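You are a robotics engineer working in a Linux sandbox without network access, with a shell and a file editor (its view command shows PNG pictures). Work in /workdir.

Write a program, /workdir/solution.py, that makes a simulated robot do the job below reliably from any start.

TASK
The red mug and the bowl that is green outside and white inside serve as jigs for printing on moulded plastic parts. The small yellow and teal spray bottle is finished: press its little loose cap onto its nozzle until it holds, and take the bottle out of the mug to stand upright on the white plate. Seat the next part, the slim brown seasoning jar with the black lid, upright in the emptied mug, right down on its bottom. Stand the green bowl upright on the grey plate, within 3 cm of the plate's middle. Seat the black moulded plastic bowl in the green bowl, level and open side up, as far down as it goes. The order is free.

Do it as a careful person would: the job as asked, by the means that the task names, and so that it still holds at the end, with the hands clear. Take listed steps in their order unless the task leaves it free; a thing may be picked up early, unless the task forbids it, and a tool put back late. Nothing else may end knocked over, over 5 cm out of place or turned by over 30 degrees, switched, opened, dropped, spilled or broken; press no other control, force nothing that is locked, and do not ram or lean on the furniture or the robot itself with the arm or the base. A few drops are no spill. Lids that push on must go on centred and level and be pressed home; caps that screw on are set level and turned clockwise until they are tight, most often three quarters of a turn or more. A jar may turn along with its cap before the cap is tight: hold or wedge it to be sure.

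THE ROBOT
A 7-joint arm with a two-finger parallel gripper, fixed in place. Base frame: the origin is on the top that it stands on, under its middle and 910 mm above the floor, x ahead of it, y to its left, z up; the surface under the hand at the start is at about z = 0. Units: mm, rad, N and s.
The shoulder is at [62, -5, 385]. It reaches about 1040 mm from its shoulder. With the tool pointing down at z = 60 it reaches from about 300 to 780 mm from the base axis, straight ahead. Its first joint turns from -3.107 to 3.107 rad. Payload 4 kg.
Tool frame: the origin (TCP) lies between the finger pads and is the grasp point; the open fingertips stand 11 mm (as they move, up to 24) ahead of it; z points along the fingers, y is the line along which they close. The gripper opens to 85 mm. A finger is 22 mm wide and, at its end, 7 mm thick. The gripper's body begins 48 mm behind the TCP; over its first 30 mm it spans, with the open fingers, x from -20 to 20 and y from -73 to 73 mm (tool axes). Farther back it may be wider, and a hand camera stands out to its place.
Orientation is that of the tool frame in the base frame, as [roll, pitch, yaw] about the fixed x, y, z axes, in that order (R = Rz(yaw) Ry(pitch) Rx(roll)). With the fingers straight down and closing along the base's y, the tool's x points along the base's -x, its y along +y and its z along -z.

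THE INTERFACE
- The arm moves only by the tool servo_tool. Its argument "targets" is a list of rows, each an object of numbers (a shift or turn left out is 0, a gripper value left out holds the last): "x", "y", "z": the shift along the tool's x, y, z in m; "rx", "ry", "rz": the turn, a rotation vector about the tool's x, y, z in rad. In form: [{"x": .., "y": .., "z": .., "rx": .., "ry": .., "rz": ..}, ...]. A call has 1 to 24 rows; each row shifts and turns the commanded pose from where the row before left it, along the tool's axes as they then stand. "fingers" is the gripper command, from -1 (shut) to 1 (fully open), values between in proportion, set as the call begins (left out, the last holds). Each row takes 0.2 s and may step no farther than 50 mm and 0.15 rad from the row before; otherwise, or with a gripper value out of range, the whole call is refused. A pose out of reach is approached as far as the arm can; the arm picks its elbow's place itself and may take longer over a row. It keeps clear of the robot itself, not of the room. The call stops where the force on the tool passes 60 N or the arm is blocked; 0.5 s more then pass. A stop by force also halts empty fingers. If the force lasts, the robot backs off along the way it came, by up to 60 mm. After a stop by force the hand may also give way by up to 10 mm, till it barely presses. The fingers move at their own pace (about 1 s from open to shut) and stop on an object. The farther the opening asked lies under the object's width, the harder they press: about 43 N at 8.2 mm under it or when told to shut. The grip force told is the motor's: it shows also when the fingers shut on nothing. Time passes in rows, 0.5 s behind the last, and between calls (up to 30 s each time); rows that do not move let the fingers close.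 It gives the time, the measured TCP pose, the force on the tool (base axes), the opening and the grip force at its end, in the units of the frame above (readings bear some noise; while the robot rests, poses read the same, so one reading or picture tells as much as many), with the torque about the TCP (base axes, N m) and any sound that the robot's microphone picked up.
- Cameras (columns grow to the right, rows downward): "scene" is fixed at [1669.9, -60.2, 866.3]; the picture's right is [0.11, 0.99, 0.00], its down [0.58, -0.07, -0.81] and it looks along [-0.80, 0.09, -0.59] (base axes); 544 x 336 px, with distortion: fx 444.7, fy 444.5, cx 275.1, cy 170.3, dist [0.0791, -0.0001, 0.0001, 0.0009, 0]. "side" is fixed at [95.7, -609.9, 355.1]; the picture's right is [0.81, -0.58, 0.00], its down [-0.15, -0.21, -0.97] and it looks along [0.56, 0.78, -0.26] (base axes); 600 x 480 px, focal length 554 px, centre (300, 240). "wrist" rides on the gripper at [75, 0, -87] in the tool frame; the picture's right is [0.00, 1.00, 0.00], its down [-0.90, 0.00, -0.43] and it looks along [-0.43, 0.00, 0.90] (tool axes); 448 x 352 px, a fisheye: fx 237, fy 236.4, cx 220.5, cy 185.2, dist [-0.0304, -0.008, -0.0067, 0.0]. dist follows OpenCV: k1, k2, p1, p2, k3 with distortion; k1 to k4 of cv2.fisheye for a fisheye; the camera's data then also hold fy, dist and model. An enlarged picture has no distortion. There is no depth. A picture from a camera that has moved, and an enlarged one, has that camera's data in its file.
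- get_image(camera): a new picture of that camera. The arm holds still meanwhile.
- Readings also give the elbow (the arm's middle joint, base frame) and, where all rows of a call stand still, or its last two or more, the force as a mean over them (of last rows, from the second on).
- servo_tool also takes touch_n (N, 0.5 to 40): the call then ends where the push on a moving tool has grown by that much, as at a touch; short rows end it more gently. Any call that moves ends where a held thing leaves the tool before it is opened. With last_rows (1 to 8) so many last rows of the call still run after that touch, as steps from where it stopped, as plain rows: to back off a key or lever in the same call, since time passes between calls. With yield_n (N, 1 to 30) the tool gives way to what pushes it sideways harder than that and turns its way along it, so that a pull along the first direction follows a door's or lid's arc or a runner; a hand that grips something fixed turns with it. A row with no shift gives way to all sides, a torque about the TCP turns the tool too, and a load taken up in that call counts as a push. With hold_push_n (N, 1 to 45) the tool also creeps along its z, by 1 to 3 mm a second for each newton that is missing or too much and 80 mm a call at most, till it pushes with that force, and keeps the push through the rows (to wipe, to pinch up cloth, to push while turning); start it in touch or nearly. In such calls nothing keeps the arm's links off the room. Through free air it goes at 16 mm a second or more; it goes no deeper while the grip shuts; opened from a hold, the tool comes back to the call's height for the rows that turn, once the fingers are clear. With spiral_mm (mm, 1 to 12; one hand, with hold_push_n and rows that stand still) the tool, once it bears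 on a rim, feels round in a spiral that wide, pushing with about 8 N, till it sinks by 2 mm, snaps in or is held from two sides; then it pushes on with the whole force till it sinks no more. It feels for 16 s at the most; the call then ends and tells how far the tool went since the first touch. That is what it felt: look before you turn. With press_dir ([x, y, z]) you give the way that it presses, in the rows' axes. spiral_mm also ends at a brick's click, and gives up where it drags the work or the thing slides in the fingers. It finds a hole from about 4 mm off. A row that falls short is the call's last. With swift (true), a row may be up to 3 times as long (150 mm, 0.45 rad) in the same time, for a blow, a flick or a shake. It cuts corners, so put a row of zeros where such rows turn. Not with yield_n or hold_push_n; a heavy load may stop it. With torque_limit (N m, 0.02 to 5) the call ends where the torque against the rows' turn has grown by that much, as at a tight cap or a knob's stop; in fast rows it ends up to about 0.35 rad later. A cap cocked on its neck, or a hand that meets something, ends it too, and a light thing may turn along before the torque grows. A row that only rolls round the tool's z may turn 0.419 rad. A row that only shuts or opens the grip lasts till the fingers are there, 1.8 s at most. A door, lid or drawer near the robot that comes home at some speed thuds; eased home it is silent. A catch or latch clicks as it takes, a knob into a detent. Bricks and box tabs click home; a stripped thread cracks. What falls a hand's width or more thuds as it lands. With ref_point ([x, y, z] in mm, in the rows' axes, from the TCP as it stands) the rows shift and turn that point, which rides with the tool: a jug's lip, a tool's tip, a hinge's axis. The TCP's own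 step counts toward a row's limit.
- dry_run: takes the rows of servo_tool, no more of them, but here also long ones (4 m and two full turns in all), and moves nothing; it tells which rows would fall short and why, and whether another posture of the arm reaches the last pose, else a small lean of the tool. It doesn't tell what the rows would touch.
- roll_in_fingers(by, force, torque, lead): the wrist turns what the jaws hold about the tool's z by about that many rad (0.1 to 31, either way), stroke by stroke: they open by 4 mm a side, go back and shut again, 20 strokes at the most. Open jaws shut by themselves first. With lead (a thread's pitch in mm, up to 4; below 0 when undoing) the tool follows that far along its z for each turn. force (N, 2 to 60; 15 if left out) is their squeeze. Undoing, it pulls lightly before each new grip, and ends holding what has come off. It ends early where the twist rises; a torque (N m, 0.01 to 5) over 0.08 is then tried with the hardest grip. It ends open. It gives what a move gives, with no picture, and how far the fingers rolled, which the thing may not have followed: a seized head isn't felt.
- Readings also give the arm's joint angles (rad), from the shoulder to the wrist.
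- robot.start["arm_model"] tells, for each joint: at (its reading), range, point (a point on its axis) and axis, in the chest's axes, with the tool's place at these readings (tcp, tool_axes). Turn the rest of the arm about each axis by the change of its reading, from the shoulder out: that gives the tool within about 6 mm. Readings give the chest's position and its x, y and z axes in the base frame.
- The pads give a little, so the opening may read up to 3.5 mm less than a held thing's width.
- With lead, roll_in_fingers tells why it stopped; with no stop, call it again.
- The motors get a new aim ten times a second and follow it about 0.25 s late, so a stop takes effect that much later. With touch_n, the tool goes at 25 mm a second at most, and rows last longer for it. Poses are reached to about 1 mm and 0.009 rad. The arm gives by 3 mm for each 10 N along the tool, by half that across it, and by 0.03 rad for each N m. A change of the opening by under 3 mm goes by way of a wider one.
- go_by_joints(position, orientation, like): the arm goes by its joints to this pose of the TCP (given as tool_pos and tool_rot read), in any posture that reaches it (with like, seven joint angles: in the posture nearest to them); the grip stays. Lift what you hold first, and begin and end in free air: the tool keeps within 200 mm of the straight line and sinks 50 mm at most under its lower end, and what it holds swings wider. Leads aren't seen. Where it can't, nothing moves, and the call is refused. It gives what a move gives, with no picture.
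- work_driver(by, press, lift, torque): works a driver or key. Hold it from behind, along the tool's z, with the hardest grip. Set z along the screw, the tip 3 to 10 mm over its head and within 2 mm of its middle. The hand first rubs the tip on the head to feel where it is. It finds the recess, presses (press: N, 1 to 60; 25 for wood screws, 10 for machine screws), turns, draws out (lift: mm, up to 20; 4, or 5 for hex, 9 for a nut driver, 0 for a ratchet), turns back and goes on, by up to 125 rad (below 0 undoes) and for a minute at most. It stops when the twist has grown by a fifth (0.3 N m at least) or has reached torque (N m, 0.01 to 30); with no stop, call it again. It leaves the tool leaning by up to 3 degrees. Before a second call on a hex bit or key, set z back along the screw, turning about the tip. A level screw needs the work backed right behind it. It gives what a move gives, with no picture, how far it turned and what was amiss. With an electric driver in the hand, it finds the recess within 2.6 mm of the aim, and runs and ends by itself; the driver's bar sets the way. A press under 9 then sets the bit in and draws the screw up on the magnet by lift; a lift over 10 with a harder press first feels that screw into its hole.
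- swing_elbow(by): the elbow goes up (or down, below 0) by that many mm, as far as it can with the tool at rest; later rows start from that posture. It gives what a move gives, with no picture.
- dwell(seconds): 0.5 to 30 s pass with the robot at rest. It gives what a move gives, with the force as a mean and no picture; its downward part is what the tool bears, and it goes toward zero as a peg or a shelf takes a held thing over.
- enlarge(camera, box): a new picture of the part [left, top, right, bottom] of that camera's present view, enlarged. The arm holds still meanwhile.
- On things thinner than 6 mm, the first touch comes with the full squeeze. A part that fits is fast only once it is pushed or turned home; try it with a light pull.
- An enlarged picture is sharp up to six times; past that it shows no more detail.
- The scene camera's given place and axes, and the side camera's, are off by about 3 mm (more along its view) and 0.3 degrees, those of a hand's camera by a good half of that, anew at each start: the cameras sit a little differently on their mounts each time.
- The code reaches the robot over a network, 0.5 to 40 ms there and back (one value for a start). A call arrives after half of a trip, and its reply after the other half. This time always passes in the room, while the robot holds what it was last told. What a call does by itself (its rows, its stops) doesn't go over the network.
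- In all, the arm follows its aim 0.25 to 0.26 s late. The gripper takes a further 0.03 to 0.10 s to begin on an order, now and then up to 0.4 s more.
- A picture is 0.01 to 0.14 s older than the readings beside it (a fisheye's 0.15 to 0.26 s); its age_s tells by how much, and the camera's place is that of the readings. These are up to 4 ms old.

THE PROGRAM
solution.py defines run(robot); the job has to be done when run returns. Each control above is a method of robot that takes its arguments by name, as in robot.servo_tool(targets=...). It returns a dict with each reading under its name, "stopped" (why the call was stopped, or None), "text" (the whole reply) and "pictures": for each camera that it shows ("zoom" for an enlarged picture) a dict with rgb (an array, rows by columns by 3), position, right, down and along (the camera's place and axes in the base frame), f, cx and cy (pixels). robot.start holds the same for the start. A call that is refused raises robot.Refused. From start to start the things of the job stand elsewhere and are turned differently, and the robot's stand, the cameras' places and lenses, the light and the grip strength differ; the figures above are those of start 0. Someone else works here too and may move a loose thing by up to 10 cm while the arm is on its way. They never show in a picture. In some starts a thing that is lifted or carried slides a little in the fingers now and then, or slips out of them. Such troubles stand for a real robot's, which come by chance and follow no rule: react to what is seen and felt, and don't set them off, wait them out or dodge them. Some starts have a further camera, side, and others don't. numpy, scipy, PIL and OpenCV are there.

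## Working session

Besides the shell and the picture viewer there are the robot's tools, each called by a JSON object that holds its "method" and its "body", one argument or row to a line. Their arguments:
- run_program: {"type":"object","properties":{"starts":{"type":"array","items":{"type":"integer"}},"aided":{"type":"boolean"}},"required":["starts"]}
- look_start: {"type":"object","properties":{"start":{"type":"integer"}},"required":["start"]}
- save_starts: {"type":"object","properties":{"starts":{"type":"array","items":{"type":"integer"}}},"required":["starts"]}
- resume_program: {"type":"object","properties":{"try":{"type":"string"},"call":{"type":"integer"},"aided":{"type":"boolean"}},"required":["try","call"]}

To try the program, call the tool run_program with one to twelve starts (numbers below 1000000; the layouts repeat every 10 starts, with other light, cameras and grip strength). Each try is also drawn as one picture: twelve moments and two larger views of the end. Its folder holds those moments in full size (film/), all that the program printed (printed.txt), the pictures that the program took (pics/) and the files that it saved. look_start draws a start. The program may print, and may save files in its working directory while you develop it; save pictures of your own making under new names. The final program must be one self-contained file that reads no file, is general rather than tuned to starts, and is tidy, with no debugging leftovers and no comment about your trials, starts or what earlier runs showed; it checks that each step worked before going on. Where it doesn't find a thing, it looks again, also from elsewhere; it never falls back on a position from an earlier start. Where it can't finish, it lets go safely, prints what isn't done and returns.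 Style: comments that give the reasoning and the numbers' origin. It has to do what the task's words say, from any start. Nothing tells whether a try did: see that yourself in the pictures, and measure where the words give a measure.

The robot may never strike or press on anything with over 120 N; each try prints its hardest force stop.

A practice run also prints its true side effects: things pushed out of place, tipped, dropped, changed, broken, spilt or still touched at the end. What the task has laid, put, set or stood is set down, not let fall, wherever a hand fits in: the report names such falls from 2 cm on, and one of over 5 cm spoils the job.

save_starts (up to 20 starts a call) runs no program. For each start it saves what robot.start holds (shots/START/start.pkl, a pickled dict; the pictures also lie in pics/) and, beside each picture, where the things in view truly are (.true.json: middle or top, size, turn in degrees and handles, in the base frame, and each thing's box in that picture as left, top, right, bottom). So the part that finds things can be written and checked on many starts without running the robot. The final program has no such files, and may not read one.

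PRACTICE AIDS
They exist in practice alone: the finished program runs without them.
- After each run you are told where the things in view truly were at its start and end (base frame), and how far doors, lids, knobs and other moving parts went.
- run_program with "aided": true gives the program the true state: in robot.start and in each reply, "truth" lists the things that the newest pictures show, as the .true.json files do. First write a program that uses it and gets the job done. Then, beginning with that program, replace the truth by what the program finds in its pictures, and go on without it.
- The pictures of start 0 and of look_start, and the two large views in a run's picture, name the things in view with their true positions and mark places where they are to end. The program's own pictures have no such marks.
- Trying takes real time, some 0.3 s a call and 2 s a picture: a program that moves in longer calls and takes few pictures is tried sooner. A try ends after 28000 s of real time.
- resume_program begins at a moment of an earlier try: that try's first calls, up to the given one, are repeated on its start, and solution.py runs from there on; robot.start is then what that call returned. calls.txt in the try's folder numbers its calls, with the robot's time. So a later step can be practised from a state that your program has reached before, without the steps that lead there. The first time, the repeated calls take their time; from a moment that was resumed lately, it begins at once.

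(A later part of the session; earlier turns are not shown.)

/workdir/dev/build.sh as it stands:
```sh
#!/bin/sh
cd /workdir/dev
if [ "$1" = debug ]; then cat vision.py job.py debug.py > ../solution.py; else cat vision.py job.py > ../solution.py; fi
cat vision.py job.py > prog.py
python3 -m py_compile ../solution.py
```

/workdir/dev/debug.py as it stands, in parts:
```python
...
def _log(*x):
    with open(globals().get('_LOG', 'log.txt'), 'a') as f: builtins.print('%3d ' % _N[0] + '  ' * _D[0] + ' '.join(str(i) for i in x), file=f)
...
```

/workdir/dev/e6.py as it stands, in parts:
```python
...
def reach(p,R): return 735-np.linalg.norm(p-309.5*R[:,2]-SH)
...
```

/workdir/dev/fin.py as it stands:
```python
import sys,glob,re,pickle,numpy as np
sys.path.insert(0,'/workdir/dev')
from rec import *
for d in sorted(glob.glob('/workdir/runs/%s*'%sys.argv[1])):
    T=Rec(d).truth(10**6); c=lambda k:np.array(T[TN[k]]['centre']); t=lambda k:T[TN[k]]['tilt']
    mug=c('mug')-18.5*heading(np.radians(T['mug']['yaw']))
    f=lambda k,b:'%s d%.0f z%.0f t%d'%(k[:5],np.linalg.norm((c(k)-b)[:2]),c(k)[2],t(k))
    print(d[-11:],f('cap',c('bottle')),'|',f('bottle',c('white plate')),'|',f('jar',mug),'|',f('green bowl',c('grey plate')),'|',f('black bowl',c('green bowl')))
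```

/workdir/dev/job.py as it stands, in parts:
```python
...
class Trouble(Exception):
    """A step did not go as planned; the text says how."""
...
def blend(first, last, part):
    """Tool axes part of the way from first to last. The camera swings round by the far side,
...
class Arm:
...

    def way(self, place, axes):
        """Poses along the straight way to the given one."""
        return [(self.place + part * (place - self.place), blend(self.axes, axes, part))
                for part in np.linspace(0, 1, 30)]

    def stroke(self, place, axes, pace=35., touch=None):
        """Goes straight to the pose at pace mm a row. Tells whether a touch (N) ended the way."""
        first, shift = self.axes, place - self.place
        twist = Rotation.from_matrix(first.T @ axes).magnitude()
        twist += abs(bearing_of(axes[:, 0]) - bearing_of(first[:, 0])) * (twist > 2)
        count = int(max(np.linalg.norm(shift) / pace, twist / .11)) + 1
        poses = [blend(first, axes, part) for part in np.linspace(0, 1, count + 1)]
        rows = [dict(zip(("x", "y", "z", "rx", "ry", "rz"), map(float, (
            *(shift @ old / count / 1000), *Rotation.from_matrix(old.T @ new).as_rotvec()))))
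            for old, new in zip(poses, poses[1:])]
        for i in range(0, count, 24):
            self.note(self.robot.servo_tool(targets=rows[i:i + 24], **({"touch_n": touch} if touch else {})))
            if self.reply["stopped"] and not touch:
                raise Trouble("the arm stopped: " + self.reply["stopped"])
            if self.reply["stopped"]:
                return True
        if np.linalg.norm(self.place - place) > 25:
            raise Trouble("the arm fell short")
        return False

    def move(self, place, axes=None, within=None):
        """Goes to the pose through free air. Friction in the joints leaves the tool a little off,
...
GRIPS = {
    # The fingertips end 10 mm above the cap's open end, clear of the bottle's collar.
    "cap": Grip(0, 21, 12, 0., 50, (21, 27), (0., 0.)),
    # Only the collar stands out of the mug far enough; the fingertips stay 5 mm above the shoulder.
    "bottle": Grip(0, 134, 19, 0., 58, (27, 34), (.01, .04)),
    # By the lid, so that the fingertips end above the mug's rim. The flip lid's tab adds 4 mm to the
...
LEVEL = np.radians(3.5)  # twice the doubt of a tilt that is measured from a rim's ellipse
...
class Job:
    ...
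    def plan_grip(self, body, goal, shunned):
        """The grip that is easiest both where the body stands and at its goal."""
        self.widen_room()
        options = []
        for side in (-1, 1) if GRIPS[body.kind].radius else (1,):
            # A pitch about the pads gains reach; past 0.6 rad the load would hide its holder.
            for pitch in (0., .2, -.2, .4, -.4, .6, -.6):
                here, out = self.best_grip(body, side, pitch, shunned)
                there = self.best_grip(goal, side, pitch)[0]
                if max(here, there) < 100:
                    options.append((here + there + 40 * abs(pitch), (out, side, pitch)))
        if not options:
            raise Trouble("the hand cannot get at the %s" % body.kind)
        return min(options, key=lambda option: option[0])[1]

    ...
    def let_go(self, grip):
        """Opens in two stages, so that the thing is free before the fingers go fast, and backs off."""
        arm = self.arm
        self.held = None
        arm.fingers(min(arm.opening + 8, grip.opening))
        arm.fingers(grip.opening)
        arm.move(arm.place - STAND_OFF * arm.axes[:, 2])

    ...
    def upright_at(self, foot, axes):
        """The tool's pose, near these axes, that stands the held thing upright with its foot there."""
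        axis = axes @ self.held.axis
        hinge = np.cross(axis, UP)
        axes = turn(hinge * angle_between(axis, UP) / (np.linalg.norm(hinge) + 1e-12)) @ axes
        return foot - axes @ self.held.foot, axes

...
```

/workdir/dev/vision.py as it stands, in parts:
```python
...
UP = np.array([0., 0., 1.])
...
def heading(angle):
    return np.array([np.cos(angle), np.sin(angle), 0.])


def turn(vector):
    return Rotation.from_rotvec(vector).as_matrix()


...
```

{"method": "run_program", "body": {
  "starts": [120,121,122,123,124,125,126,127,128,129],
  "aided": true
}}

```text
start 120: the program ran to its end; ended at 471 s after 386 calls; force stops 0; side effects: none; picture: runs/031_start120/film.png
truly, at the start (base frame, mm): throat spray bottle middle [680.0, -70.0, 83.0], turned 0.0 degrees; small serving plate middle [464.0, -74.0, 13.0], turned 4.0 degrees; seasoning jar middle [582.0, 88.0, 63.0], turned 87.0 degrees; mug middle [680.0, -88.0, 48.0], turned -90.0 degrees; cereal bowl middle [850.0, 150.0, 34.0], turned 0.0 degrees; side plate middle [840.0, -40.0, 10.0], turned 0.0 degrees; black plastic bowl middle [712.0, 257.0, 30.0], turned 0.0 degrees; clear salad tub middle [310.0, 267.0, 43.0], turned 95.0 degrees; bag of shredded cheese middle [494.0, 388.0, 54.0]; spinach leaf middle [340.0, 263.0, 8.0], turned 90.0 degrees; short pepper oil bottle middle [319.0, 556.0, 126.0], turned 50.0 degrees; spinach leaf middle [288.0, 348.0, 9.0], turned 160.0 degrees; spinach leaf middle [278.0, 196.0, 9.0], turned 21.0 degrees; seasoning jar flip lid middle [582.0, 88.0, 130.0], turned to -0.0 degrees (shut 0.0, open 150.0); tall pepper oil bottle middle [304.0, 636.0, 173.0], turned 50.0 degrees; wide herb oil bottle middle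 [439.0, 609.0, 129.0], turned 50.0 degrees
truly, at the end (base frame, mm): throat spray bottle middle [464.0, -75.0, 82.0], turned 0.0 degrees; small serving plate middle [464.0, -74.0, 13.0], turned 4.0 degrees; seasoning jar middle [682.0, -71.0, 70.0], turned 68.0 degrees; mug middle [680.0, -88.0, 48.0], turned -90.0 degrees; cereal bowl middle [841.0, -42.0, 40.0], turned -50.0 degrees; side plate middle [840.0, -40.0, 10.0], turned 0.0 degrees; black plastic bowl middle [841.0, -42.0, 64.0], turned -8.0 degrees; lid middle [464.0, -75.0, 166.0], turned -118.0 degrees; seasoning jar flip lid middle [682.0, -71.0, 137.0], turned to -0.0 degrees (shut 0.0, open 150.0); spinach leaf middle [340.0, 263.0, 8.0], turned 90.0 degrees; clear salad tub middle [310.0, 267.0, 43.0], turned 95.0 degrees; bag of shredded cheese middle [494.0, 388.0, 54.0]; spinach leaf middle [278.0, 196.0, 9.0], turned 21.0 degrees; crumpled clear bag middle [628.0, 387.0, 41.0]
truly, parts that move: seasoning jar flip lid turns from 0 (shut) to 150 (open) degrees: -0 at the start, -0 to 0.1 on the way, -0 at the end; salt canister spout turns from 0 (shut) to 60 (open) degrees: -0 at the start, -0 to -0 on the way, -0 at the end; egg carton lid turns from 0 (shut) to 165 (open) degrees: 6.9 at the start, 6.9 to 6.9 on the way, 6.9 at the end
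Trouble: the green bowl hangs crooked in the fingers
Trouble: x

start 121: the program ran to its end; ended at 460 s after 394 calls; force stops 0; side effects: none; picture: runs/031_start121/film.png
truly, at the start (base frame, mm): throat spray bottle middle [680.0, -20.0, 83.0], turned 0.0 degrees; small serving plate middle [499.0, -11.0, 13.0], turned -99.0 degrees; seasoning jar middle [528.0, 200.0, 63.0], turned -132.0 degrees; mug middle [680.0, -38.0, 48.0], turned -90.0 degrees; cereal bowl middle [850.0, 200.0, 34.0], turned 0.0 degrees; side plate middle [840.0, 10.0, 10.0], turned 0.0 degrees; black plastic bowl middle [712.0, 307.0, 30.0], turned 0.0 degrees; seasoning jar flip lid middle [528.0, 200.0, 130.0], turned to -0.0 degrees (shut 0.0, open 150.0)
truly, at the end (base frame, mm): throat spray bottle middle [499.0, -10.0, 82.0], turned 4.0 degrees; small serving plate middle [499.0, -11.0, 13.0], turned -99.0 degrees; seasoning jar middle [680.0, -20.0, 70.0], turned 119.0 degrees; mug middle [680.0, -38.0, 48.0], turned -90.0 degrees; cereal bowl middle [841.0, 12.0, 40.0], turned -69.0 degrees; side plate middle [840.0, 11.0, 10.0], turned 1.0 degrees; black plastic bowl middle [841.0, 12.0, 64.0], turned -58.0 degrees; lid middle [499.0, -10.0, 166.0], turned -76.0 degrees; seasoning jar flip lid middle [680.0, -19.0, 137.0], turned to -0.0 degrees (shut 0.0, open 150.0); spinach leaf middle [278.0, 246.0, 9.0], turned 21.0 degrees; spinach leaf middle [340.0, 313.0, 8.0], turned 90.0 degrees; clear salad tub middle [310.0, 317.0, 43.0], turned 95.0 degrees
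truly, parts that move: seasoning jar flip lid turns from 0 (shut) to 150 (open) degrees: -0 at the start, -0 to -0 on the way, -0 at the end; salt canister spout turns from 0 (shut) to 60 (open) degrees: -0 at the start, -0 to -0 on the way, -0 at the end; egg carton lid turns from 0 (shut) to 165 (open) degrees: 6.9 at the start, 6.9 to 6.9 on the way, 6.9 at the end
Trouble: the green bowl has slipped too far in the fingers
Trouble: x

start 122: the program ran to its end; ended at 520 s after 429 calls; force stops 0; side effects: none; picture: runs/031_start122/film.png
truly, at the start (base frame, mm): throat spray bottle middle [730.0, -20.0, 83.0], turned 0.0 degrees; small serving plate middle [335.0, -17.0, 13.0], turned -172.0 degrees; seasoning jar middle [604.0, 231.0, 63.0], turned -104.0 degrees; mug middle [730.0, -38.0, 48.0], turned -90.0 degrees; cereal bowl middle [900.0, 200.0, 34.0], turned 0.0 degrees; side plate middle [890.0, 10.0, 10.0], turned 0.0 degrees; black plastic bowl middle [762.0, 307.0, 30.0], turned 0.0 degrees
truly, at the end (base frame, mm): throat spray bottle middle [335.0, -17.0, 82.0], turned -2.0 degrees; small serving plate middle [335.0, -17.0, 13.0], turned -171.0 degrees; seasoning jar middle [733.0, -20.0, 70.0], turned -125.0 degrees; mug middle [730.0, -38.0, 48.0], turned -90.0 degrees; cereal bowl middle [890.0, 10.0, 40.0], turned -68.0 degrees; side plate middle [890.0, 10.0, 10.0], turned 0.0 degrees; black plastic bowl middle [890.0, 9.0, 64.0], turned -14.0 degrees; lid middle [335.0, -17.0, 166.0], turned -81.0 degrees; seasoning jar flip lid middle [732.0, -20.0, 137.0], turned to 0.0 degrees (shut 0.0, open 150.0); spinach leaf middle [328.0, 246.0, 9.0], turned 21.0 degrees
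truly, parts that move: seasoning jar flip lid turns from 0 (shut) to 150 (open) degrees: -0 at the start, -0 to -0 on the way, 0 at the end; salt canister spout turns from 0 (shut) to 60 (open) degrees: -0 at the start, -0 to -0 on the way, -0 at the end; egg carton lid turns from 0 (shut) to 165 (open) degrees: 6.9 at the start, 6.9 to 6.9 on the way, 6.9 at the end
Trouble: the thing left the fingers
Trouble: the thing left the fingers
Trouble: x

start 123: the program ran to its end; ended at 561 s after 427 calls; force stops 0; side effects: none; picture: runs/031_start123/film.png
truly, at the start (base frame, mm): throat spray bottle middle [680.0, -70.0, 83.0], turned 0.0 degrees; small serving plate middle [475.0, -20.0, 13.0], turned -91.0 degrees; seasoning jar middle [542.0, 189.0, 63.0], turned -143.0 degrees; mug middle [680.0, -88.0, 48.0], turned -90.0 degrees; cereal bowl middle [850.0, 150.0, 34.0], turned 0.0 degrees; side plate middle [849.0, -79.0, 10.0], turned 90.0 degrees; black plastic bowl middle [712.0, 257.0, 30.0], turned 0.0 degrees; seasoning jar flip lid middle [542.0, 189.0, 130.0], turned to -0.0 degrees (shut 0.0, open 150.0); clear salad tub middle [310.0, 267.0, 43.0], turned 95.0 degrees; bag of shredded cheese middle [494.0, 388.0, 54.0]; spinach leaf middle [340.0, 263.0, 8.0], turned 90.0 degrees; short pepper oil bottle middle [319.0, 556.0, 126.0], turned 50.0 degrees; spinach leaf middle [288.0, 348.0, 9.0], turned 160.0 degrees; spinach leaf middle [278.0, 196.0, 9.0], turned 21.0 degrees; tall pepper oil bottle middle [304.0, 636.0, 173.0], turned 50.0 degrees
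truly, at the end (base frame, mm): throat spray bottle middle [477.0, -21.0, 82.0], turned 10.0 degrees; small serving plate middle [475.0, -20.0, 13.0], turned -91.0 degrees; seasoning jar middle [681.0, -72.0, 70.0], turned 97.0 degrees; mug middle [680.0, -88.0, 48.0], turned -90.0 degrees; cereal bowl middle [849.0, -81.0, 40.0], turned -138.0 degrees; side plate middle [849.0, -79.0, 10.0], turned 90.0 degrees; black plastic bowl middle [850.0, -82.0, 64.0], turned -172.0 degrees; lid middle [477.0, -21.0, 166.0], turned -78.0 degrees; seasoning jar flip lid middle [681.0, -72.0, 137.0], turned to -0.0 degrees (shut 0.0, open 150.0); spinach leaf middle [340.0, 263.0, 8.0], turned 90.0 degrees; clear salad tub middle [310.0, 267.0, 43.0], turned 95.0 degrees; bag of shredded cheese middle [494.0, 388.0, 54.0]; spinach leaf middle [278.0, 196.0, 9.0], turned 21.0 degrees; crumpled clear bag middle [628.0, 387.0, 41.0]
truly, parts that move: seasoning jar flip lid turns from 0 (shut) to 150 (open) degrees: -0 at the start, -0 to 0.1 on the way, -0 at the end; salt canister spout turns from 0 (shut) to 60 (open) degrees: -0 at the start, -0 to -0 on the way, -0 at the end; egg carton lid turns from 0 (shut) to 165 (open) degrees: 6.9 at the start, 6.9 to 6.9 on the way, 6.9 at the end
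Trouble: the thing left the fingers
Trouble: row 1 steps farther than a row can; nothing moved
Trouble: x

start 124: the program ran to its end; ended at 434 s after 379 calls; force stops 0; side effects: none; picture: runs/031_start124/film.png
truly, at the start (base frame, mm): throat spray bottle middle [630.0, -20.0, 83.0], turned 0.0 degrees; small serving plate middle [452.0, -18.0, 13.0], turned -180.0 degrees; seasoning jar middle [500.0, 175.0, 63.0], turned -167.0 degrees; mug middle [630.0, -38.0, 48.0], turned -90.0 degrees; cereal bowl middle [800.0, 200.0, 34.0], turned 0.0 degrees; side plate middle [790.0, 10.0, 10.0], turned 0.0 degrees; black plastic bowl middle [662.0, 307.0, 30.0], turned 0.0 degrees; seasoning jar flip lid middle [500.0, 175.0, 130.0], turned to -0.0 degrees (shut 0.0, open 150.0); lid middle [620.0, 100.0, 16.0], turned 0.0 degrees
truly, at the end (base frame, mm): throat spray bottle middle [452.0, -18.0, 82.0], turned 0.0 degrees; small serving plate middle [452.0, -18.0, 13.0], turned -180.0 degrees; seasoning jar middle [630.0, -20.0, 70.0], turned 84.0 degrees; mug middle [630.0, -38.0, 48.0], turned -90.0 degrees; cereal bowl middle [788.0, 14.0, 40.0], turned -59.0 degrees; side plate middle [790.0, 10.0, 10.0], turned 0.0 degrees; black plastic bowl middle [789.0, 14.0, 64.0], turned -53.0 degrees; lid middle [452.0, -18.0, 166.0], turned -79.0 degrees; seasoning jar flip lid middle [631.0, -20.0, 137.0], turned to -0.0 degrees (shut 0.0, open 150.0); salt canister spout middle [830.0, 329.0, 137.0], turned to -0.0 degrees (shut 0.0, open 60.0)
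truly, parts that move: seasoning jar flip lid turns from 0 (shut) to 150 (open) degrees: -0 at the start, -0 to -0 on the way, -0 at the end; salt canister spout turns from 0 (shut) to 60 (open) degrees: -0 at the start, -0 to -0 on the way, -0 at the end; egg carton lid turns from 0 (shut) to 165 (open) degrees: 6.9 at the start, 6.9 to 6.9 on the way, 6.9 at the end
Trouble: x

start 125: the program ran to its end; ended at 446 s after 359 calls; force stops 0; side effects: none; picture: runs/031_start125/film.png
truly, at the start (base frame, mm): throat spray bottle middle [680.0, -20.0, 83.0], turned 0.0 degrees; small serving plate middle [409.0, 10.0, 13.0], turned 73.0 degrees; seasoning jar middle [503.0, 263.0, 63.0], turned -59.0 degrees; mug middle [680.0, -38.0, 48.0], turned -90.0 degrees; cereal bowl middle [850.0, 200.0, 34.0], turned 0.0 degrees; side plate middle [840.0, 10.0, 10.0], turned 0.0 degrees; black plastic bowl middle [712.0, 307.0, 30.0], turned 0.0 degrees; seasoning jar flip lid middle [503.0, 263.0, 130.0], turned to -0.0 degrees (shut 0.0, open 150.0); clear salad tub middle [310.0, 317.0, 43.0], turned 95.0 degrees; spinach leaf middle [340.0, 313.0, 8.0], turned 90.0 degrees; spinach leaf middle [288.0, 398.0, 9.0], turned 160.0 degrees; spinach leaf middle [278.0, 246.0, 9.0], turned 21.0 degrees; short pepper oil bottle middle [319.0, 606.0, 126.0], turned 50.0 degrees; bag of shredded cheese middle [494.0, 438.0, 54.0]; tall pepper oil bottle middle [304.0, 686.0, 173.0], turned 50.0 degrees
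truly, at the end (base frame, mm): throat spray bottle middle [409.0, 10.0, 82.0], turned 0.0 degrees; small serving plate middle [409.0, 10.0, 13.0], turned 73.0 degrees; seasoning jar middle [684.0, -19.0, 70.0], turned -87.0 degrees; mug middle [680.0, -38.0, 48.0], turned -90.0 degrees; cereal bowl middle [840.0, 10.0, 40.0], turned -66.0 degrees; side plate middle [840.0, 10.0, 10.0], turned 0.0 degrees; black plastic bowl middle [841.0, 10.0, 64.0], turned -26.0 degrees; lid middle [409.0, 10.0, 166.0], turned -80.0 degrees; seasoning jar flip lid middle [683.0, -19.0, 137.0], turned to 0.0 degrees (shut 0.0, open 150.0); spinach leaf middle [278.0, 246.0, 9.0], turned 21.0 degrees
truly, parts that move: seasoning jar flip lid turns from 0 (shut) to 150 (open) degrees: -0 at the start, -0 to -0 on the way, 0 at the end; salt canister spout turns from 0 (shut) to 60 (open) degrees: -0 at the start, -0 to -0 on the way, -0 at the end; egg carton lid turns from 0 (shut) to 165 (open) degrees: 6.9 at the start, 6.9 to 6.9 on the way, 6.9 at the end
Trouble: x

start 126: the program ran to its end; ended at 393 s after 320 calls; force stops 0; side effects: none; picture: runs/031_start126/film.png
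truly, at the start (base frame, mm): throat spray bottle middle [730.0, -20.0, 83.0], turned 0.0 degrees; small serving plate middle [361.0, 8.0, 13.0], turned -170.0 degrees; seasoning jar middle [542.0, 266.0, 63.0], turned -110.0 degrees; mug middle [730.0, -38.0, 48.0], turned -90.0 degrees; cereal bowl middle [900.0, 200.0, 34.0], turned 0.0 degrees; side plate middle [890.0, 10.0, 10.0], turned 0.0 degrees; black plastic bowl middle [716.0, 263.0, 30.0], turned 89.0 degrees; seasoning jar flip lid middle [542.0, 266.0, 130.0], turned to -0.0 degrees (shut 0.0, open 150.0); clear salad tub middle [360.0, 317.0, 43.0], turned 95.0 degrees; spinach leaf middle [338.0, 398.0, 9.0], turned 160.0 degrees; short pepper oil bottle middle [369.0, 606.0, 126.0], turned 50.0 degrees; spinach leaf middle [390.0, 313.0, 8.0], turned 90.0 degrees; spinach leaf middle [328.0, 246.0, 9.0], turned 21.0 degrees; tall pepper oil bottle middle [354.0, 686.0, 173.0], turned 50.0 degrees; bag of shredded cheese middle [544.0, 438.0, 54.0]
truly, at the end (base frame, mm): throat spray bottle middle [361.0, 7.0, 82.0], turned 0.0 degrees; small serving plate middle [361.0, 8.0, 13.0], turned -170.0 degrees; seasoning jar middle [735.0, -24.0, 70.0], turned -140.0 degrees; mug middle [732.0, -39.0, 48.0], turned -91.0 degrees; cereal bowl middle [892.0, 10.0, 40.0], turned -78.0 degrees; side plate middle [890.0, 10.0, 10.0], turned 0.0 degrees; black plastic bowl middle [878.0, 6.0, 81.0], turned 50.0 degrees; lid middle [361.0, 7.0, 166.0], turned -79.0 degrees; seasoning jar flip lid middle [735.0, -24.0, 137.0], turned to -0.0 degrees (shut 0.0, open 150.0); spinach leaf middle [328.0, 246.0, 9.0], turned 21.0 degrees; clear salad tub middle [360.0, 317.0, 43.0], turned 95.0 degrees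; spinach leaf middle [390.0, 313.0, 8.0], turned 90.0 degrees
truly, parts that move: seasoning jar flip lid turns from 0 (shut) to 150 (open) degrees: -0 at the start, -0 to -0 on the way, -0 at the end; salt canister spout turns from 0 (shut) to 60 (open) degrees: -0 at the start, -0 to -0 on the way, -0 at the end
Trouble: x
Trouble: the hand cannot get at the black bowl
Trouble: the hand cannot get at the black bowl
Trouble: the hand cannot get at the black bowl
Not done: seating the black bowl in or on the green bowl.

start 127: the program ran to its end; ended at 454 s after 390 calls; force stops 0; side effects: none; picture: runs/031_start127/film.png
truly, at the start (base frame, mm): throat spray bottle middle [680.0, -20.0, 83.0], turned 0.0 degrees; small serving plate middle [442.0, 39.0, 13.0], turned 92.0 degrees; seasoning jar middle [536.0, 235.0, 63.0], turned -150.0 degrees; mug middle [680.0, -38.0, 48.0], turned -90.0 degrees; cereal bowl middle [850.0, 200.0, 34.0], turned 0.0 degrees; side plate middle [840.0, 10.0, 10.0], turned 0.0 degrees; black plastic bowl middle [712.0, 307.0, 30.0], turned 0.0 degrees; seasoning jar flip lid middle [536.0, 235.0, 130.0], turned to -0.0 degrees (shut 0.0, open 150.0); bag of shredded cheese middle [494.0, 438.0, 54.0]; clear salad tub middle [310.0, 317.0, 43.0], turned 95.0 degrees; spinach leaf middle [340.0, 313.0, 8.0], turned 90.0 degrees; short pepper oil bottle middle [319.0, 606.0, 126.0], turned 50.0 degrees; crumpled clear bag middle [628.0, 437.0, 41.0]; spinach leaf middle [288.0, 398.0, 9.0], turned 160.0 degrees; wide herb oil bottle middle [439.0, 659.0, 129.0], turned 50.0 degrees; spinach leaf middle [278.0, 246.0, 9.0], turned 21.0 degrees
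truly, at the end (base frame, mm): throat spray bottle middle [442.0, 40.0, 82.0], turned 3.0 degrees; small serving plate middle [442.0, 39.0, 13.0], turned 92.0 degrees; seasoning jar middle [685.0, -19.0, 70.0], turned -89.0 degrees; mug middle [680.0, -38.0, 48.0], turned -90.0 degrees; cereal bowl middle [835.0, 11.0, 40.0], turned -37.0 degrees; side plate middle [840.0, 10.0, 10.0], turned 0.0 degrees; black plastic bowl middle [836.0, 11.0, 64.0], turned -40.0 degrees; lid middle [442.0, 40.0, 166.0], turned -76.0 degrees; seasoning jar flip lid middle [684.0, -19.0, 137.0], turned to -0.0 degrees (shut 0.0, open 150.0); spinach leaf middle [278.0, 246.0, 9.0], turned 21.0 degrees; spinach leaf middle [340.0, 313.0, 8.0], turned 90.0 degrees; clear salad tub middle [310.0, 317.0, 43.0], turned 95.0 degrees
truly, parts that move: seasoning jar flip lid turns from 0 (shut) to 150 (open) degrees: -0 at the start, -0 to -0 on the way, -0 at the end; salt canister spout turns from 0 (shut) to 60 (open) degrees: -0 at the start, -0 to -0 on the way, -0 at the end; egg carton lid turns from 0 (shut) to 165 (open) degrees: 6.9 at the start, 6.9 to 6.9 on the way, 6.9 at the end
Trouble: the thing left the fingers
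Trouble: x

start 128: the program ran to its end; ended at 399 s after 344 calls; force stops 0; side effects: none; picture: runs/031_start128/film.png
truly, at the start (base frame, mm): throat spray bottle middle [680.0, -20.0, 83.0], turned 0.0 degrees; small serving plate middle [510.0, 10.0, 13.0], turned 0.0 degrees; seasoning jar middle [531.0, 176.0, 63.0], turned 128.0 degrees; mug middle [680.0, -38.0, 48.0], turned -90.0 degrees; cereal bowl middle [850.0, 200.0, 34.0], turned 0.0 degrees; side plate middle [840.0, 10.0, 10.0], turned 0.0 degrees; black plastic bowl middle [712.0, 307.0, 30.0], turned 0.0 degrees; seasoning jar flip lid middle [531.0, 176.0, 130.0], turned to -0.0 degrees (shut 0.0, open 150.0); lid middle [670.0, 100.0, 16.0], turned 0.0 degrees; bag of shredded cheese middle [494.0, 438.0, 54.0]; spinach leaf middle [340.0, 313.0, 8.0], turned 90.0 degrees; clear salad tub middle [310.0, 317.0, 43.0], turned 95.0 degrees; spinach leaf middle [278.0, 246.0, 9.0], turned 21.0 degrees; crumpled clear bag middle [628.0, 437.0, 41.0]
truly, at the end (base frame, mm): throat spray bottle middle [510.0, 10.0, 82.0], turned 0.0 degrees; small serving plate middle [510.0, 10.0, 13.0], turned 0.0 degrees; seasoning jar middle [681.0, -22.0, 70.0], turned 108.0 degrees; mug middle [680.0, -38.0, 48.0], turned -90.0 degrees; cereal bowl middle [842.0, 13.0, 40.0], turned -49.0 degrees; side plate middle [840.0, 10.0, 10.0], turned 0.0 degrees; black plastic bowl middle [842.0, 14.0, 64.0], turned -19.0 degrees; lid middle [510.0, 10.0, 166.0], turned -80.0 degrees; seasoning jar flip lid middle [681.0, -22.0, 137.0], turned to 0.0 degrees (shut 0.0, open 150.0); spinach leaf middle [278.0, 246.0, 9.0], turned 21.0 degrees; spinach leaf middle [340.0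, 313.0, 8.0], turned 90.0 degrees; clear salad tub middle [310.0, 317.0, 43.0], turned 95.0 degrees
truly, parts that move: seasoning jar flip lid turns from 0 (shut) to 150 (open) degrees: -0 at the start, -0 to -0 on the way, 0 at the end; salt canister spout turns from 0 (shut) to 60 (open) degrees: -0 at the start, -0 to -0 on the way, -0 at the end; egg carton lid turns from 0 (shut) to 165 (open) degrees: 6.9 at the start, 6.9 to 6.9 on the way, 6.9 at the end
Trouble: x

start 129: the program ran to its end; ended at 395 s after 316 calls; force stops 0; side effects: none; picture: runs/031_start129/film.png
truly, at the start (base frame, mm): throat spray bottle middle [730.0, -20.0, 83.0], turned 0.0 degrees; small serving plate middle [494.0, 1.0, 13.0], turned -177.0 degrees; seasoning jar middle [544.0, 177.0, 63.0], turned 126.0 degrees; mug middle [730.0, -38.0, 48.0], turned -90.0 degrees; cereal bowl middle [900.0, 200.0, 34.0], turned 0.0 degrees; side plate middle [890.0, 10.0, 10.0], turned 0.0 degrees; black plastic bowl middle [719.0, 253.0, 30.0], turned 4.0 degrees; seasoning jar flip lid middle [544.0, 177.0, 130.0], turned to -0.0 degrees (shut 0.0, open 150.0)
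truly, at the end (base frame, mm): throat spray bottle middle [495.0, 2.0, 82.0], turned 0.0 degrees; small serving plate middle [494.0, 1.0, 13.0], turned -176.0 degrees; seasoning jar middle [732.0, -18.0, 70.0], turned 106.0 degrees; mug middle [730.0, -38.0, 48.0], turned -90.0 degrees; cereal bowl middle [892.0, 10.0, 40.0], turned 47.0 degrees; side plate middle [890.0, 10.0, 10.0], turned 0.0 degrees; black plastic bowl middle [881.0, 4.0, 79.0], turned -41.0 degrees; lid middle [495.0, 2.0, 166.0], turned -79.0 degrees; seasoning jar flip lid middle [732.0, -18.0, 137.0], turned to -0.0 degrees (shut 0.0, open 150.0); spinach leaf middle [328.0, 246.0, 9.0], turned 21.0 degrees; clear salad tub middle [360.0, 317.0, 43.0], turned 95.0 degrees; spinach leaf middle [390.0, 313.0, 8.0], turned 90.0 degrees
truly, parts that move: seasoning jar flip lid turns from 0 (shut) to 150 (open) degrees: -0 at the start, -0 to 0.1 on the way, -0 at the end; salt canister spout turns from 0 (shut) to 60 (open) degrees: -0 at the start, -0 to -0 on the way, -0 at the end
Trouble: x
Trouble: the hand cannot get at the black bowl
Trouble: the hand cannot get at the black bowl
Trouble: the hand cannot get at the black bowl
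Not done: seating the black bowl in or on the green bowl.
```

```bash
cd /workdir/dev; python3 fin.py 031; for s in 120 121 122 123 124 125 126 127 128 129; do echo == $s; grep -A14 "FAULT tilt" ../runs/031_start$s/log.txt | grep "measure_held\|measure <black" | sed 's/  */ /g' | cut -c1-230 | head -2;  grep -A40 "FAULT drop" ../runs/031_start$s/log.txt | grep "search 'black\|plan_grip" | sed 's/  */ /g' | cut -c1-200 | head -1; done; grep -B12 "steps farther" ../runs/031_start123/log.txt | head -16| sed 's/  */ /g' | cut -c1-260
```

```text
31_start120 cap d0 z166 t0 | bottl d1 z82 t0 | jar d2 z70 t0 | green d2 z40 t0 | black d0 z64 t1
31_start121 cap d0 z166 t0 | bottl d1 z82 t0 | jar d0 z70 t0 | green d1 z40 t0 | black d0 z64 t3
31_start122 cap d0 z166 t0 | bottl d0 z82 t0 | jar d3 z70 t0 | green d0 z40 t0 | black d1 z64 t2
31_start123 cap d0 z166 t0 | bottl d2 z82 t0 | jar d3 z70 t0 | green d2 z40 t0 | black d1 z64 t1
31_start124 cap d0 z166 t0 | bottl d0 z82 t0 | jar d0 z70 t0 | green d4 z40 t0 | black d1 z64 t2
31_start125 cap d0 z166 t0 | bottl d0 z82 t0 | jar d4 z70 t0 | green d0 z40 t0 | black d1 z64 t1
31_start126 cap d0 z166 t0 | bottl d1 z82 t0 | jar d4 z70 t0 | green d2 z40 t0 | black d15 z81 t34
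31_start127 cap d0 z166 t0 | bottl d1 z82 t0 | jar d5 z70 t0 | green d5 z40 t0 | black d1 z64 t0
31_start128 cap d0 z166 t0 | bottl d0 z82 t0 | jar d3 z70 t0 | green d4 z40 t0 | black d1 z64 t2
31_start129 cap d0 z166 t0 | bottl d1 z82 t0 | jar d2 z70 t0 | green d2 z40 t0 | black d13 z79 t30
== 120
226 measure_held -> <black bowl [852.2 -64.3 38.6] tilt 6.4 sc 0.00 ERR [-2.8 -0.9 2.9] ttilt 5> hs 0.94 inhand [-0.6 49. 84.8] axis [ 0.2 19.5]
341 search 'black bowl' np.float64(460.0) -> <black bowl [825.1 -64. 51.5] tilt 29.4 sc 0.84 ERR [-0.2 -1.4 -2.8] ttilt 31>
== 121
206 measure_held -> <black bowl [859.1 36.3 37.2] tilt 4.7 sc 0.00 ERR [-1.8 -0.1 2.6] ttilt 5> hs 0.77 inhand [ 1.4 50.2 85.4] axis [ 3. 18.8]
349 search 'black bowl' np.float64(460.0) -> <black bowl [843.3 10.8 34.5] tilt 0.0 sc 0.88 ERR [ 3.3 -1.2 0. ] ttilt 5>
== 122
253 measure_held -> <black bowl [917.1 25.7 36. ] tilt 5.3 sc 0.00 ERR [ 0.4 -0. 1.4] ttilt 5> hs 0.85 inhand [ 3.1 50.5 87.1] axis [ 0.5 18.8]
368 search 'black bowl' np.float64(460.0) -> <black bowl [891.1 10.1 34.5] tilt 0.0 sc 0.86 ERR [0.1 1.1 0. ] ttilt 3>
== 123
222 measure_held -> <black bowl [ 839.7 -108.4 35. ] tilt 5.0 sc 0.00 ERR [ 0. -1.1 -0.6] ttilt 5> hs 0.93 inhand [ 3.4 50.9 88.3] axis [-0.6 18.5]
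377 search 'black bowl' np.float64(460.0) -> <black bowl [ 857.1 -109.7 55.7] tilt 36.3 sc 0.88 ERR [ 0.1 1.3 -1.5] ttilt 37>
== 124
221 measure_held -> <black bowl [815.5 15. 34.5] tilt 2.9 sc 0.00 ERR [ 0.9 -0.4 -0.1] ttilt 3> hs 0.87 inhand [ 2.7 50.5 89.2] axis [ 0.9 18.7]
227 measure <black bowl [815.9 13.6 34.5] tilt 0.0 sc 0.00 ERR [-0.1 -0.4 0. ] ttilt 3> -> <black bowl [814.4 17.7 33.7] tilt 5.3 sc 0.87 ERR [-0.8 1.1 -0.9] ttilt 3>
334 search 'black bowl' np.float64(460.0) -> <black bowl [769.2 18.9 51.7] tilt 25.2 sc 0.82 ERR [ 1.5 2.2 -0.6] ttilt 25>
== 125
180 measure_held -> <black bowl [841.8 29.6 38.7] tilt 6.1 sc 0.00 ERR [-0.9 -0.7 -0.9] ttilt 7> hs 0.94 inhand [ 1.9 48.2 91. ] axis [-1.3 20.1]
295 search 'black bowl' np.float64(460.0) -> <black bowl [852.3 24.6 49.7] tilt 22.3 sc 0.91 ERR [-2.4 -0.5 -1. ] ttilt 23>
== 126
183 measure_held -> <black bowl [915. 30.7 34.8] tilt 3.6 sc 0.00 ERR [ 0.4 -2.3 -4.7] ttilt 6> hs 0.60 inhand [-6.6 45.7 92.9] axis [ 0.4 21.7]
302 search 'black bowl' np.float64(460.0) -> <black bowl [866.3 2.5 55.6] tilt 34.3 sc 0.83 ERR [ 4.5 0.5 -1.1] ttilt 34>
== 127
226 measure_held -> <black bowl [826.1 -14.3 37.4] tilt 4.1 sc 0.00 ERR [-0.7 0.6 -0.2] ttilt 6> hs 0.93 inhand [ 2.5 46.9 89.3] axis [ 1.4 20.5]
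343 search 'black bowl' np.float64(460.0) -> <black bowl [829.8 -16.4 54.9] tilt 33.1 sc 0.85 ERR [-1.1 1.9 -0.4] ttilt 33>
== 128
181 measure_held -> <black bowl [815.4 31.5 34.8] tilt 4.6 sc 0.00 ERR [-0.4 -1.9 0.2] ttilt 5> hs 0.92 inhand [ 0.4 51. 88.5] axis [ 2.3 18. ]
297 search 'black bowl' np.float64(460.0) -> <black bowl [821.4 0.6 51.9] tilt 27.7 sc 0.87 ERR [ 0.4 2.8 -0.9] ttilt 28>
== 129
183 measure_held -> <black bowl [868.8 6. 36.8] tilt 5.1 sc 0.00 ERR [-0.3 0.4 1.2] ttilt 5> hs 0.94 inhand [ 2.4 50.2 86.6] axis [ 0.8 18.3]
192 measure <black bowl [865.6 3.8 34.5] tilt 0.0 sc 0.00 ERR [-0.4 0.8 0. ] ttilt 1> -> <black bowl [866.4 2.8 34.5] tilt 0.0 sc 0.92 ERR [ 0.4 -0.2 0. ] ttilt 1>
298 search 'black bowl' np.float64(460.0) -> <black bowl [870.9 -3.2 52.4] tilt 30.2 sc 0.84 ERR [ 2.9 -0.2 -1.1] ttilt 30>
329 . servo 1 {'fingers': -0.56} [801.4 -21.1 71.3] F [0.7, 0.1, 0.5] T [-0.01, 0.02, 0.02] w 19.2 
330 . servo 1 {'fingers': -0.15} [801.4 -21.2 71.2] F [-0.2, 0.7, -0.8] T [-0.03, -0.01, 0.02] w 36.0 
331 . servo 2 [787.6 -6.6 130.4] F [0.1, -0.1, -0.9] T [0.01, -0.02, 0.03] w 36.0 
331 set_down -> True
331 inspect 'green bowl'
334 measure <green bowl [849.5 -79.3 6. ] tilt 0.0 sc 0.00 ERR [-0.5 0.7 0. ] ttilt 0> -> <green bowl [851.1 -80.4 6. ] tilt 0.0 sc 0.97 ERR [ 1.1 -0.4 0. ] ttilt 0>
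334 recognise 'green bowl' -> <green bowl [851.1 -80.4 6. ] tilt 0.0 sc 0.97 ERR [ 1.1 -0.4 0. ] ttilt 0>
334 transfer 'black bowl' 'green bowl'
334 pick <black bowl [851.1 -80.4 34.5] tilt 0.0 sc 0.00 ERR [ 138.1 -338.4 34. ] ttilt 0>
334 plan_grip <black bowl [713. 257.3 0. ] tilt 0.0 sc 0.87 ERR [-0. -0.7 -0.5] ttilt 0> <black bowl [851.1 -80.4 34.5] tilt 0.0 sc 0.00 ERR [ 138.1 -338.4 34. ] ttilt 0> None -> (array([-0.9, -0.3, 0. ]), -1, 0.0)
334 approach 'black bowl'
335 . servo 3 [788.3 -6.2 212.6] F [-0.1, -0.2, -0.2] T [-0.02, 0.0, 0.0] w 36.0 
335 approach RAISES Refused('row 1 steps farther than a row can; nothing moved')
335 pick RAISES Refused('row 1 steps farther than a row can; nothing moved')
335 transfer RAISES Refused('row 1 steps farther than a row can; nothing moved')
335 PRINT Trouble: row 1 steps farther than a row can; nothing moved
```

```bash
cd /workdir/dev; python3 - <<'EOF'
s=open('job.py').read()
def rep(a,b):
    global s
    assert s.count(a)==1,(s.count(a),a)
    s=s.replace(a,b)
old=s[s.index("    def way(self, place, axes):"):s.index("        for i in range(0, count, 24):")]
rep(old,'''    def way(self, place, axes, count=30):
        """The poses along the straight way to the given one, in that many steps."""
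        return [(self.place + part * (place - self.place), blend(self.axes, axes, part))
                for part in np.linspace(0, 1, count + 1)]

    def steps(self, place, axes, count):
        """That way as shifts (m) and turns, each in the tool's axes as they then stand."""
        way = self.way(place, axes, count)
        return np.array([[*(end - start) @ old / 1000, *Rotation.from_matrix(old.T @ new).as_rotvec()]
                         for (start, old), (end, new) in zip(way, way[1:])])

    def stroke(self, place, axes, pace=35., touch=None):
        """Goes straight to the pose at pace mm a row, or at 0.11 rad of the 0.15 that a row may
        turn. Tells whether a touch (N) ended the way."""
        twist = 30 * np.linalg.norm(self.steps(place, axes, 30)[:, 3:], axis=1).max()
        count = int(max(np.linalg.norm(place - self.place) / pace, twist / .11)) + 1
        rows = [dict(zip(("x", "y", "z", "rx", "ry", "rz"), step)) for step in self.steps(place, axes, count).tolist()]
''')
rep('''            # A pitch about the pads gains reach; past 0.6 rad the load would hide its holder.
            for pitch in (0., .2, -.2, .4, -.4, .6, -.6):
''','''            # A pitch about the pads gains reach. Past 0.6 rad the load hides much of its holder, so
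            # that is kept for a bowl that lies askew and takes up some of the pitch itself.
            for pitch in (0., .2, -.2, .4, -.4, .6, -.6) + (.8, 1.) * int(body.tilt > LEVEL):
''')
open('job.py','w').write(s)
EOF
cat > e12.py <<'EOF'


_run0 = run
def run(robot):
    h = int(robot.start['pictures']['wrist']['rgb'].sum()); rng = np.random.default_rng(h)
    done = set()
    def once(k):
        if k in done: return False
        done.add(k); _log('PRINT FAULT', k); return True
    down, steps = Job.set_down, Job.open_steps
    def d(s, foot, entry):
        k = s.held.kind; a = s.arm
        if k == 'black bowl' and foot[2] > 20 and once('drop'):
            a.move(*s.upright_at(foot + 58 * UP + rng.uniform(25, 35) * heading(np.pi + rng.uniform(-.7, .7)), a.axes)); s.let_go(GRIPS[k]); raise Trouble('x')
        return down(s, foot, entry)
    Job.set_down = d
    try: _run0(robot)
    finally: Job.set_down = down
EOF
./build.sh; cat vision.py job.py debug.py e12.py > ../solution.py; python3 -m py_compile ../solution.py
```

```text
(no output)
```

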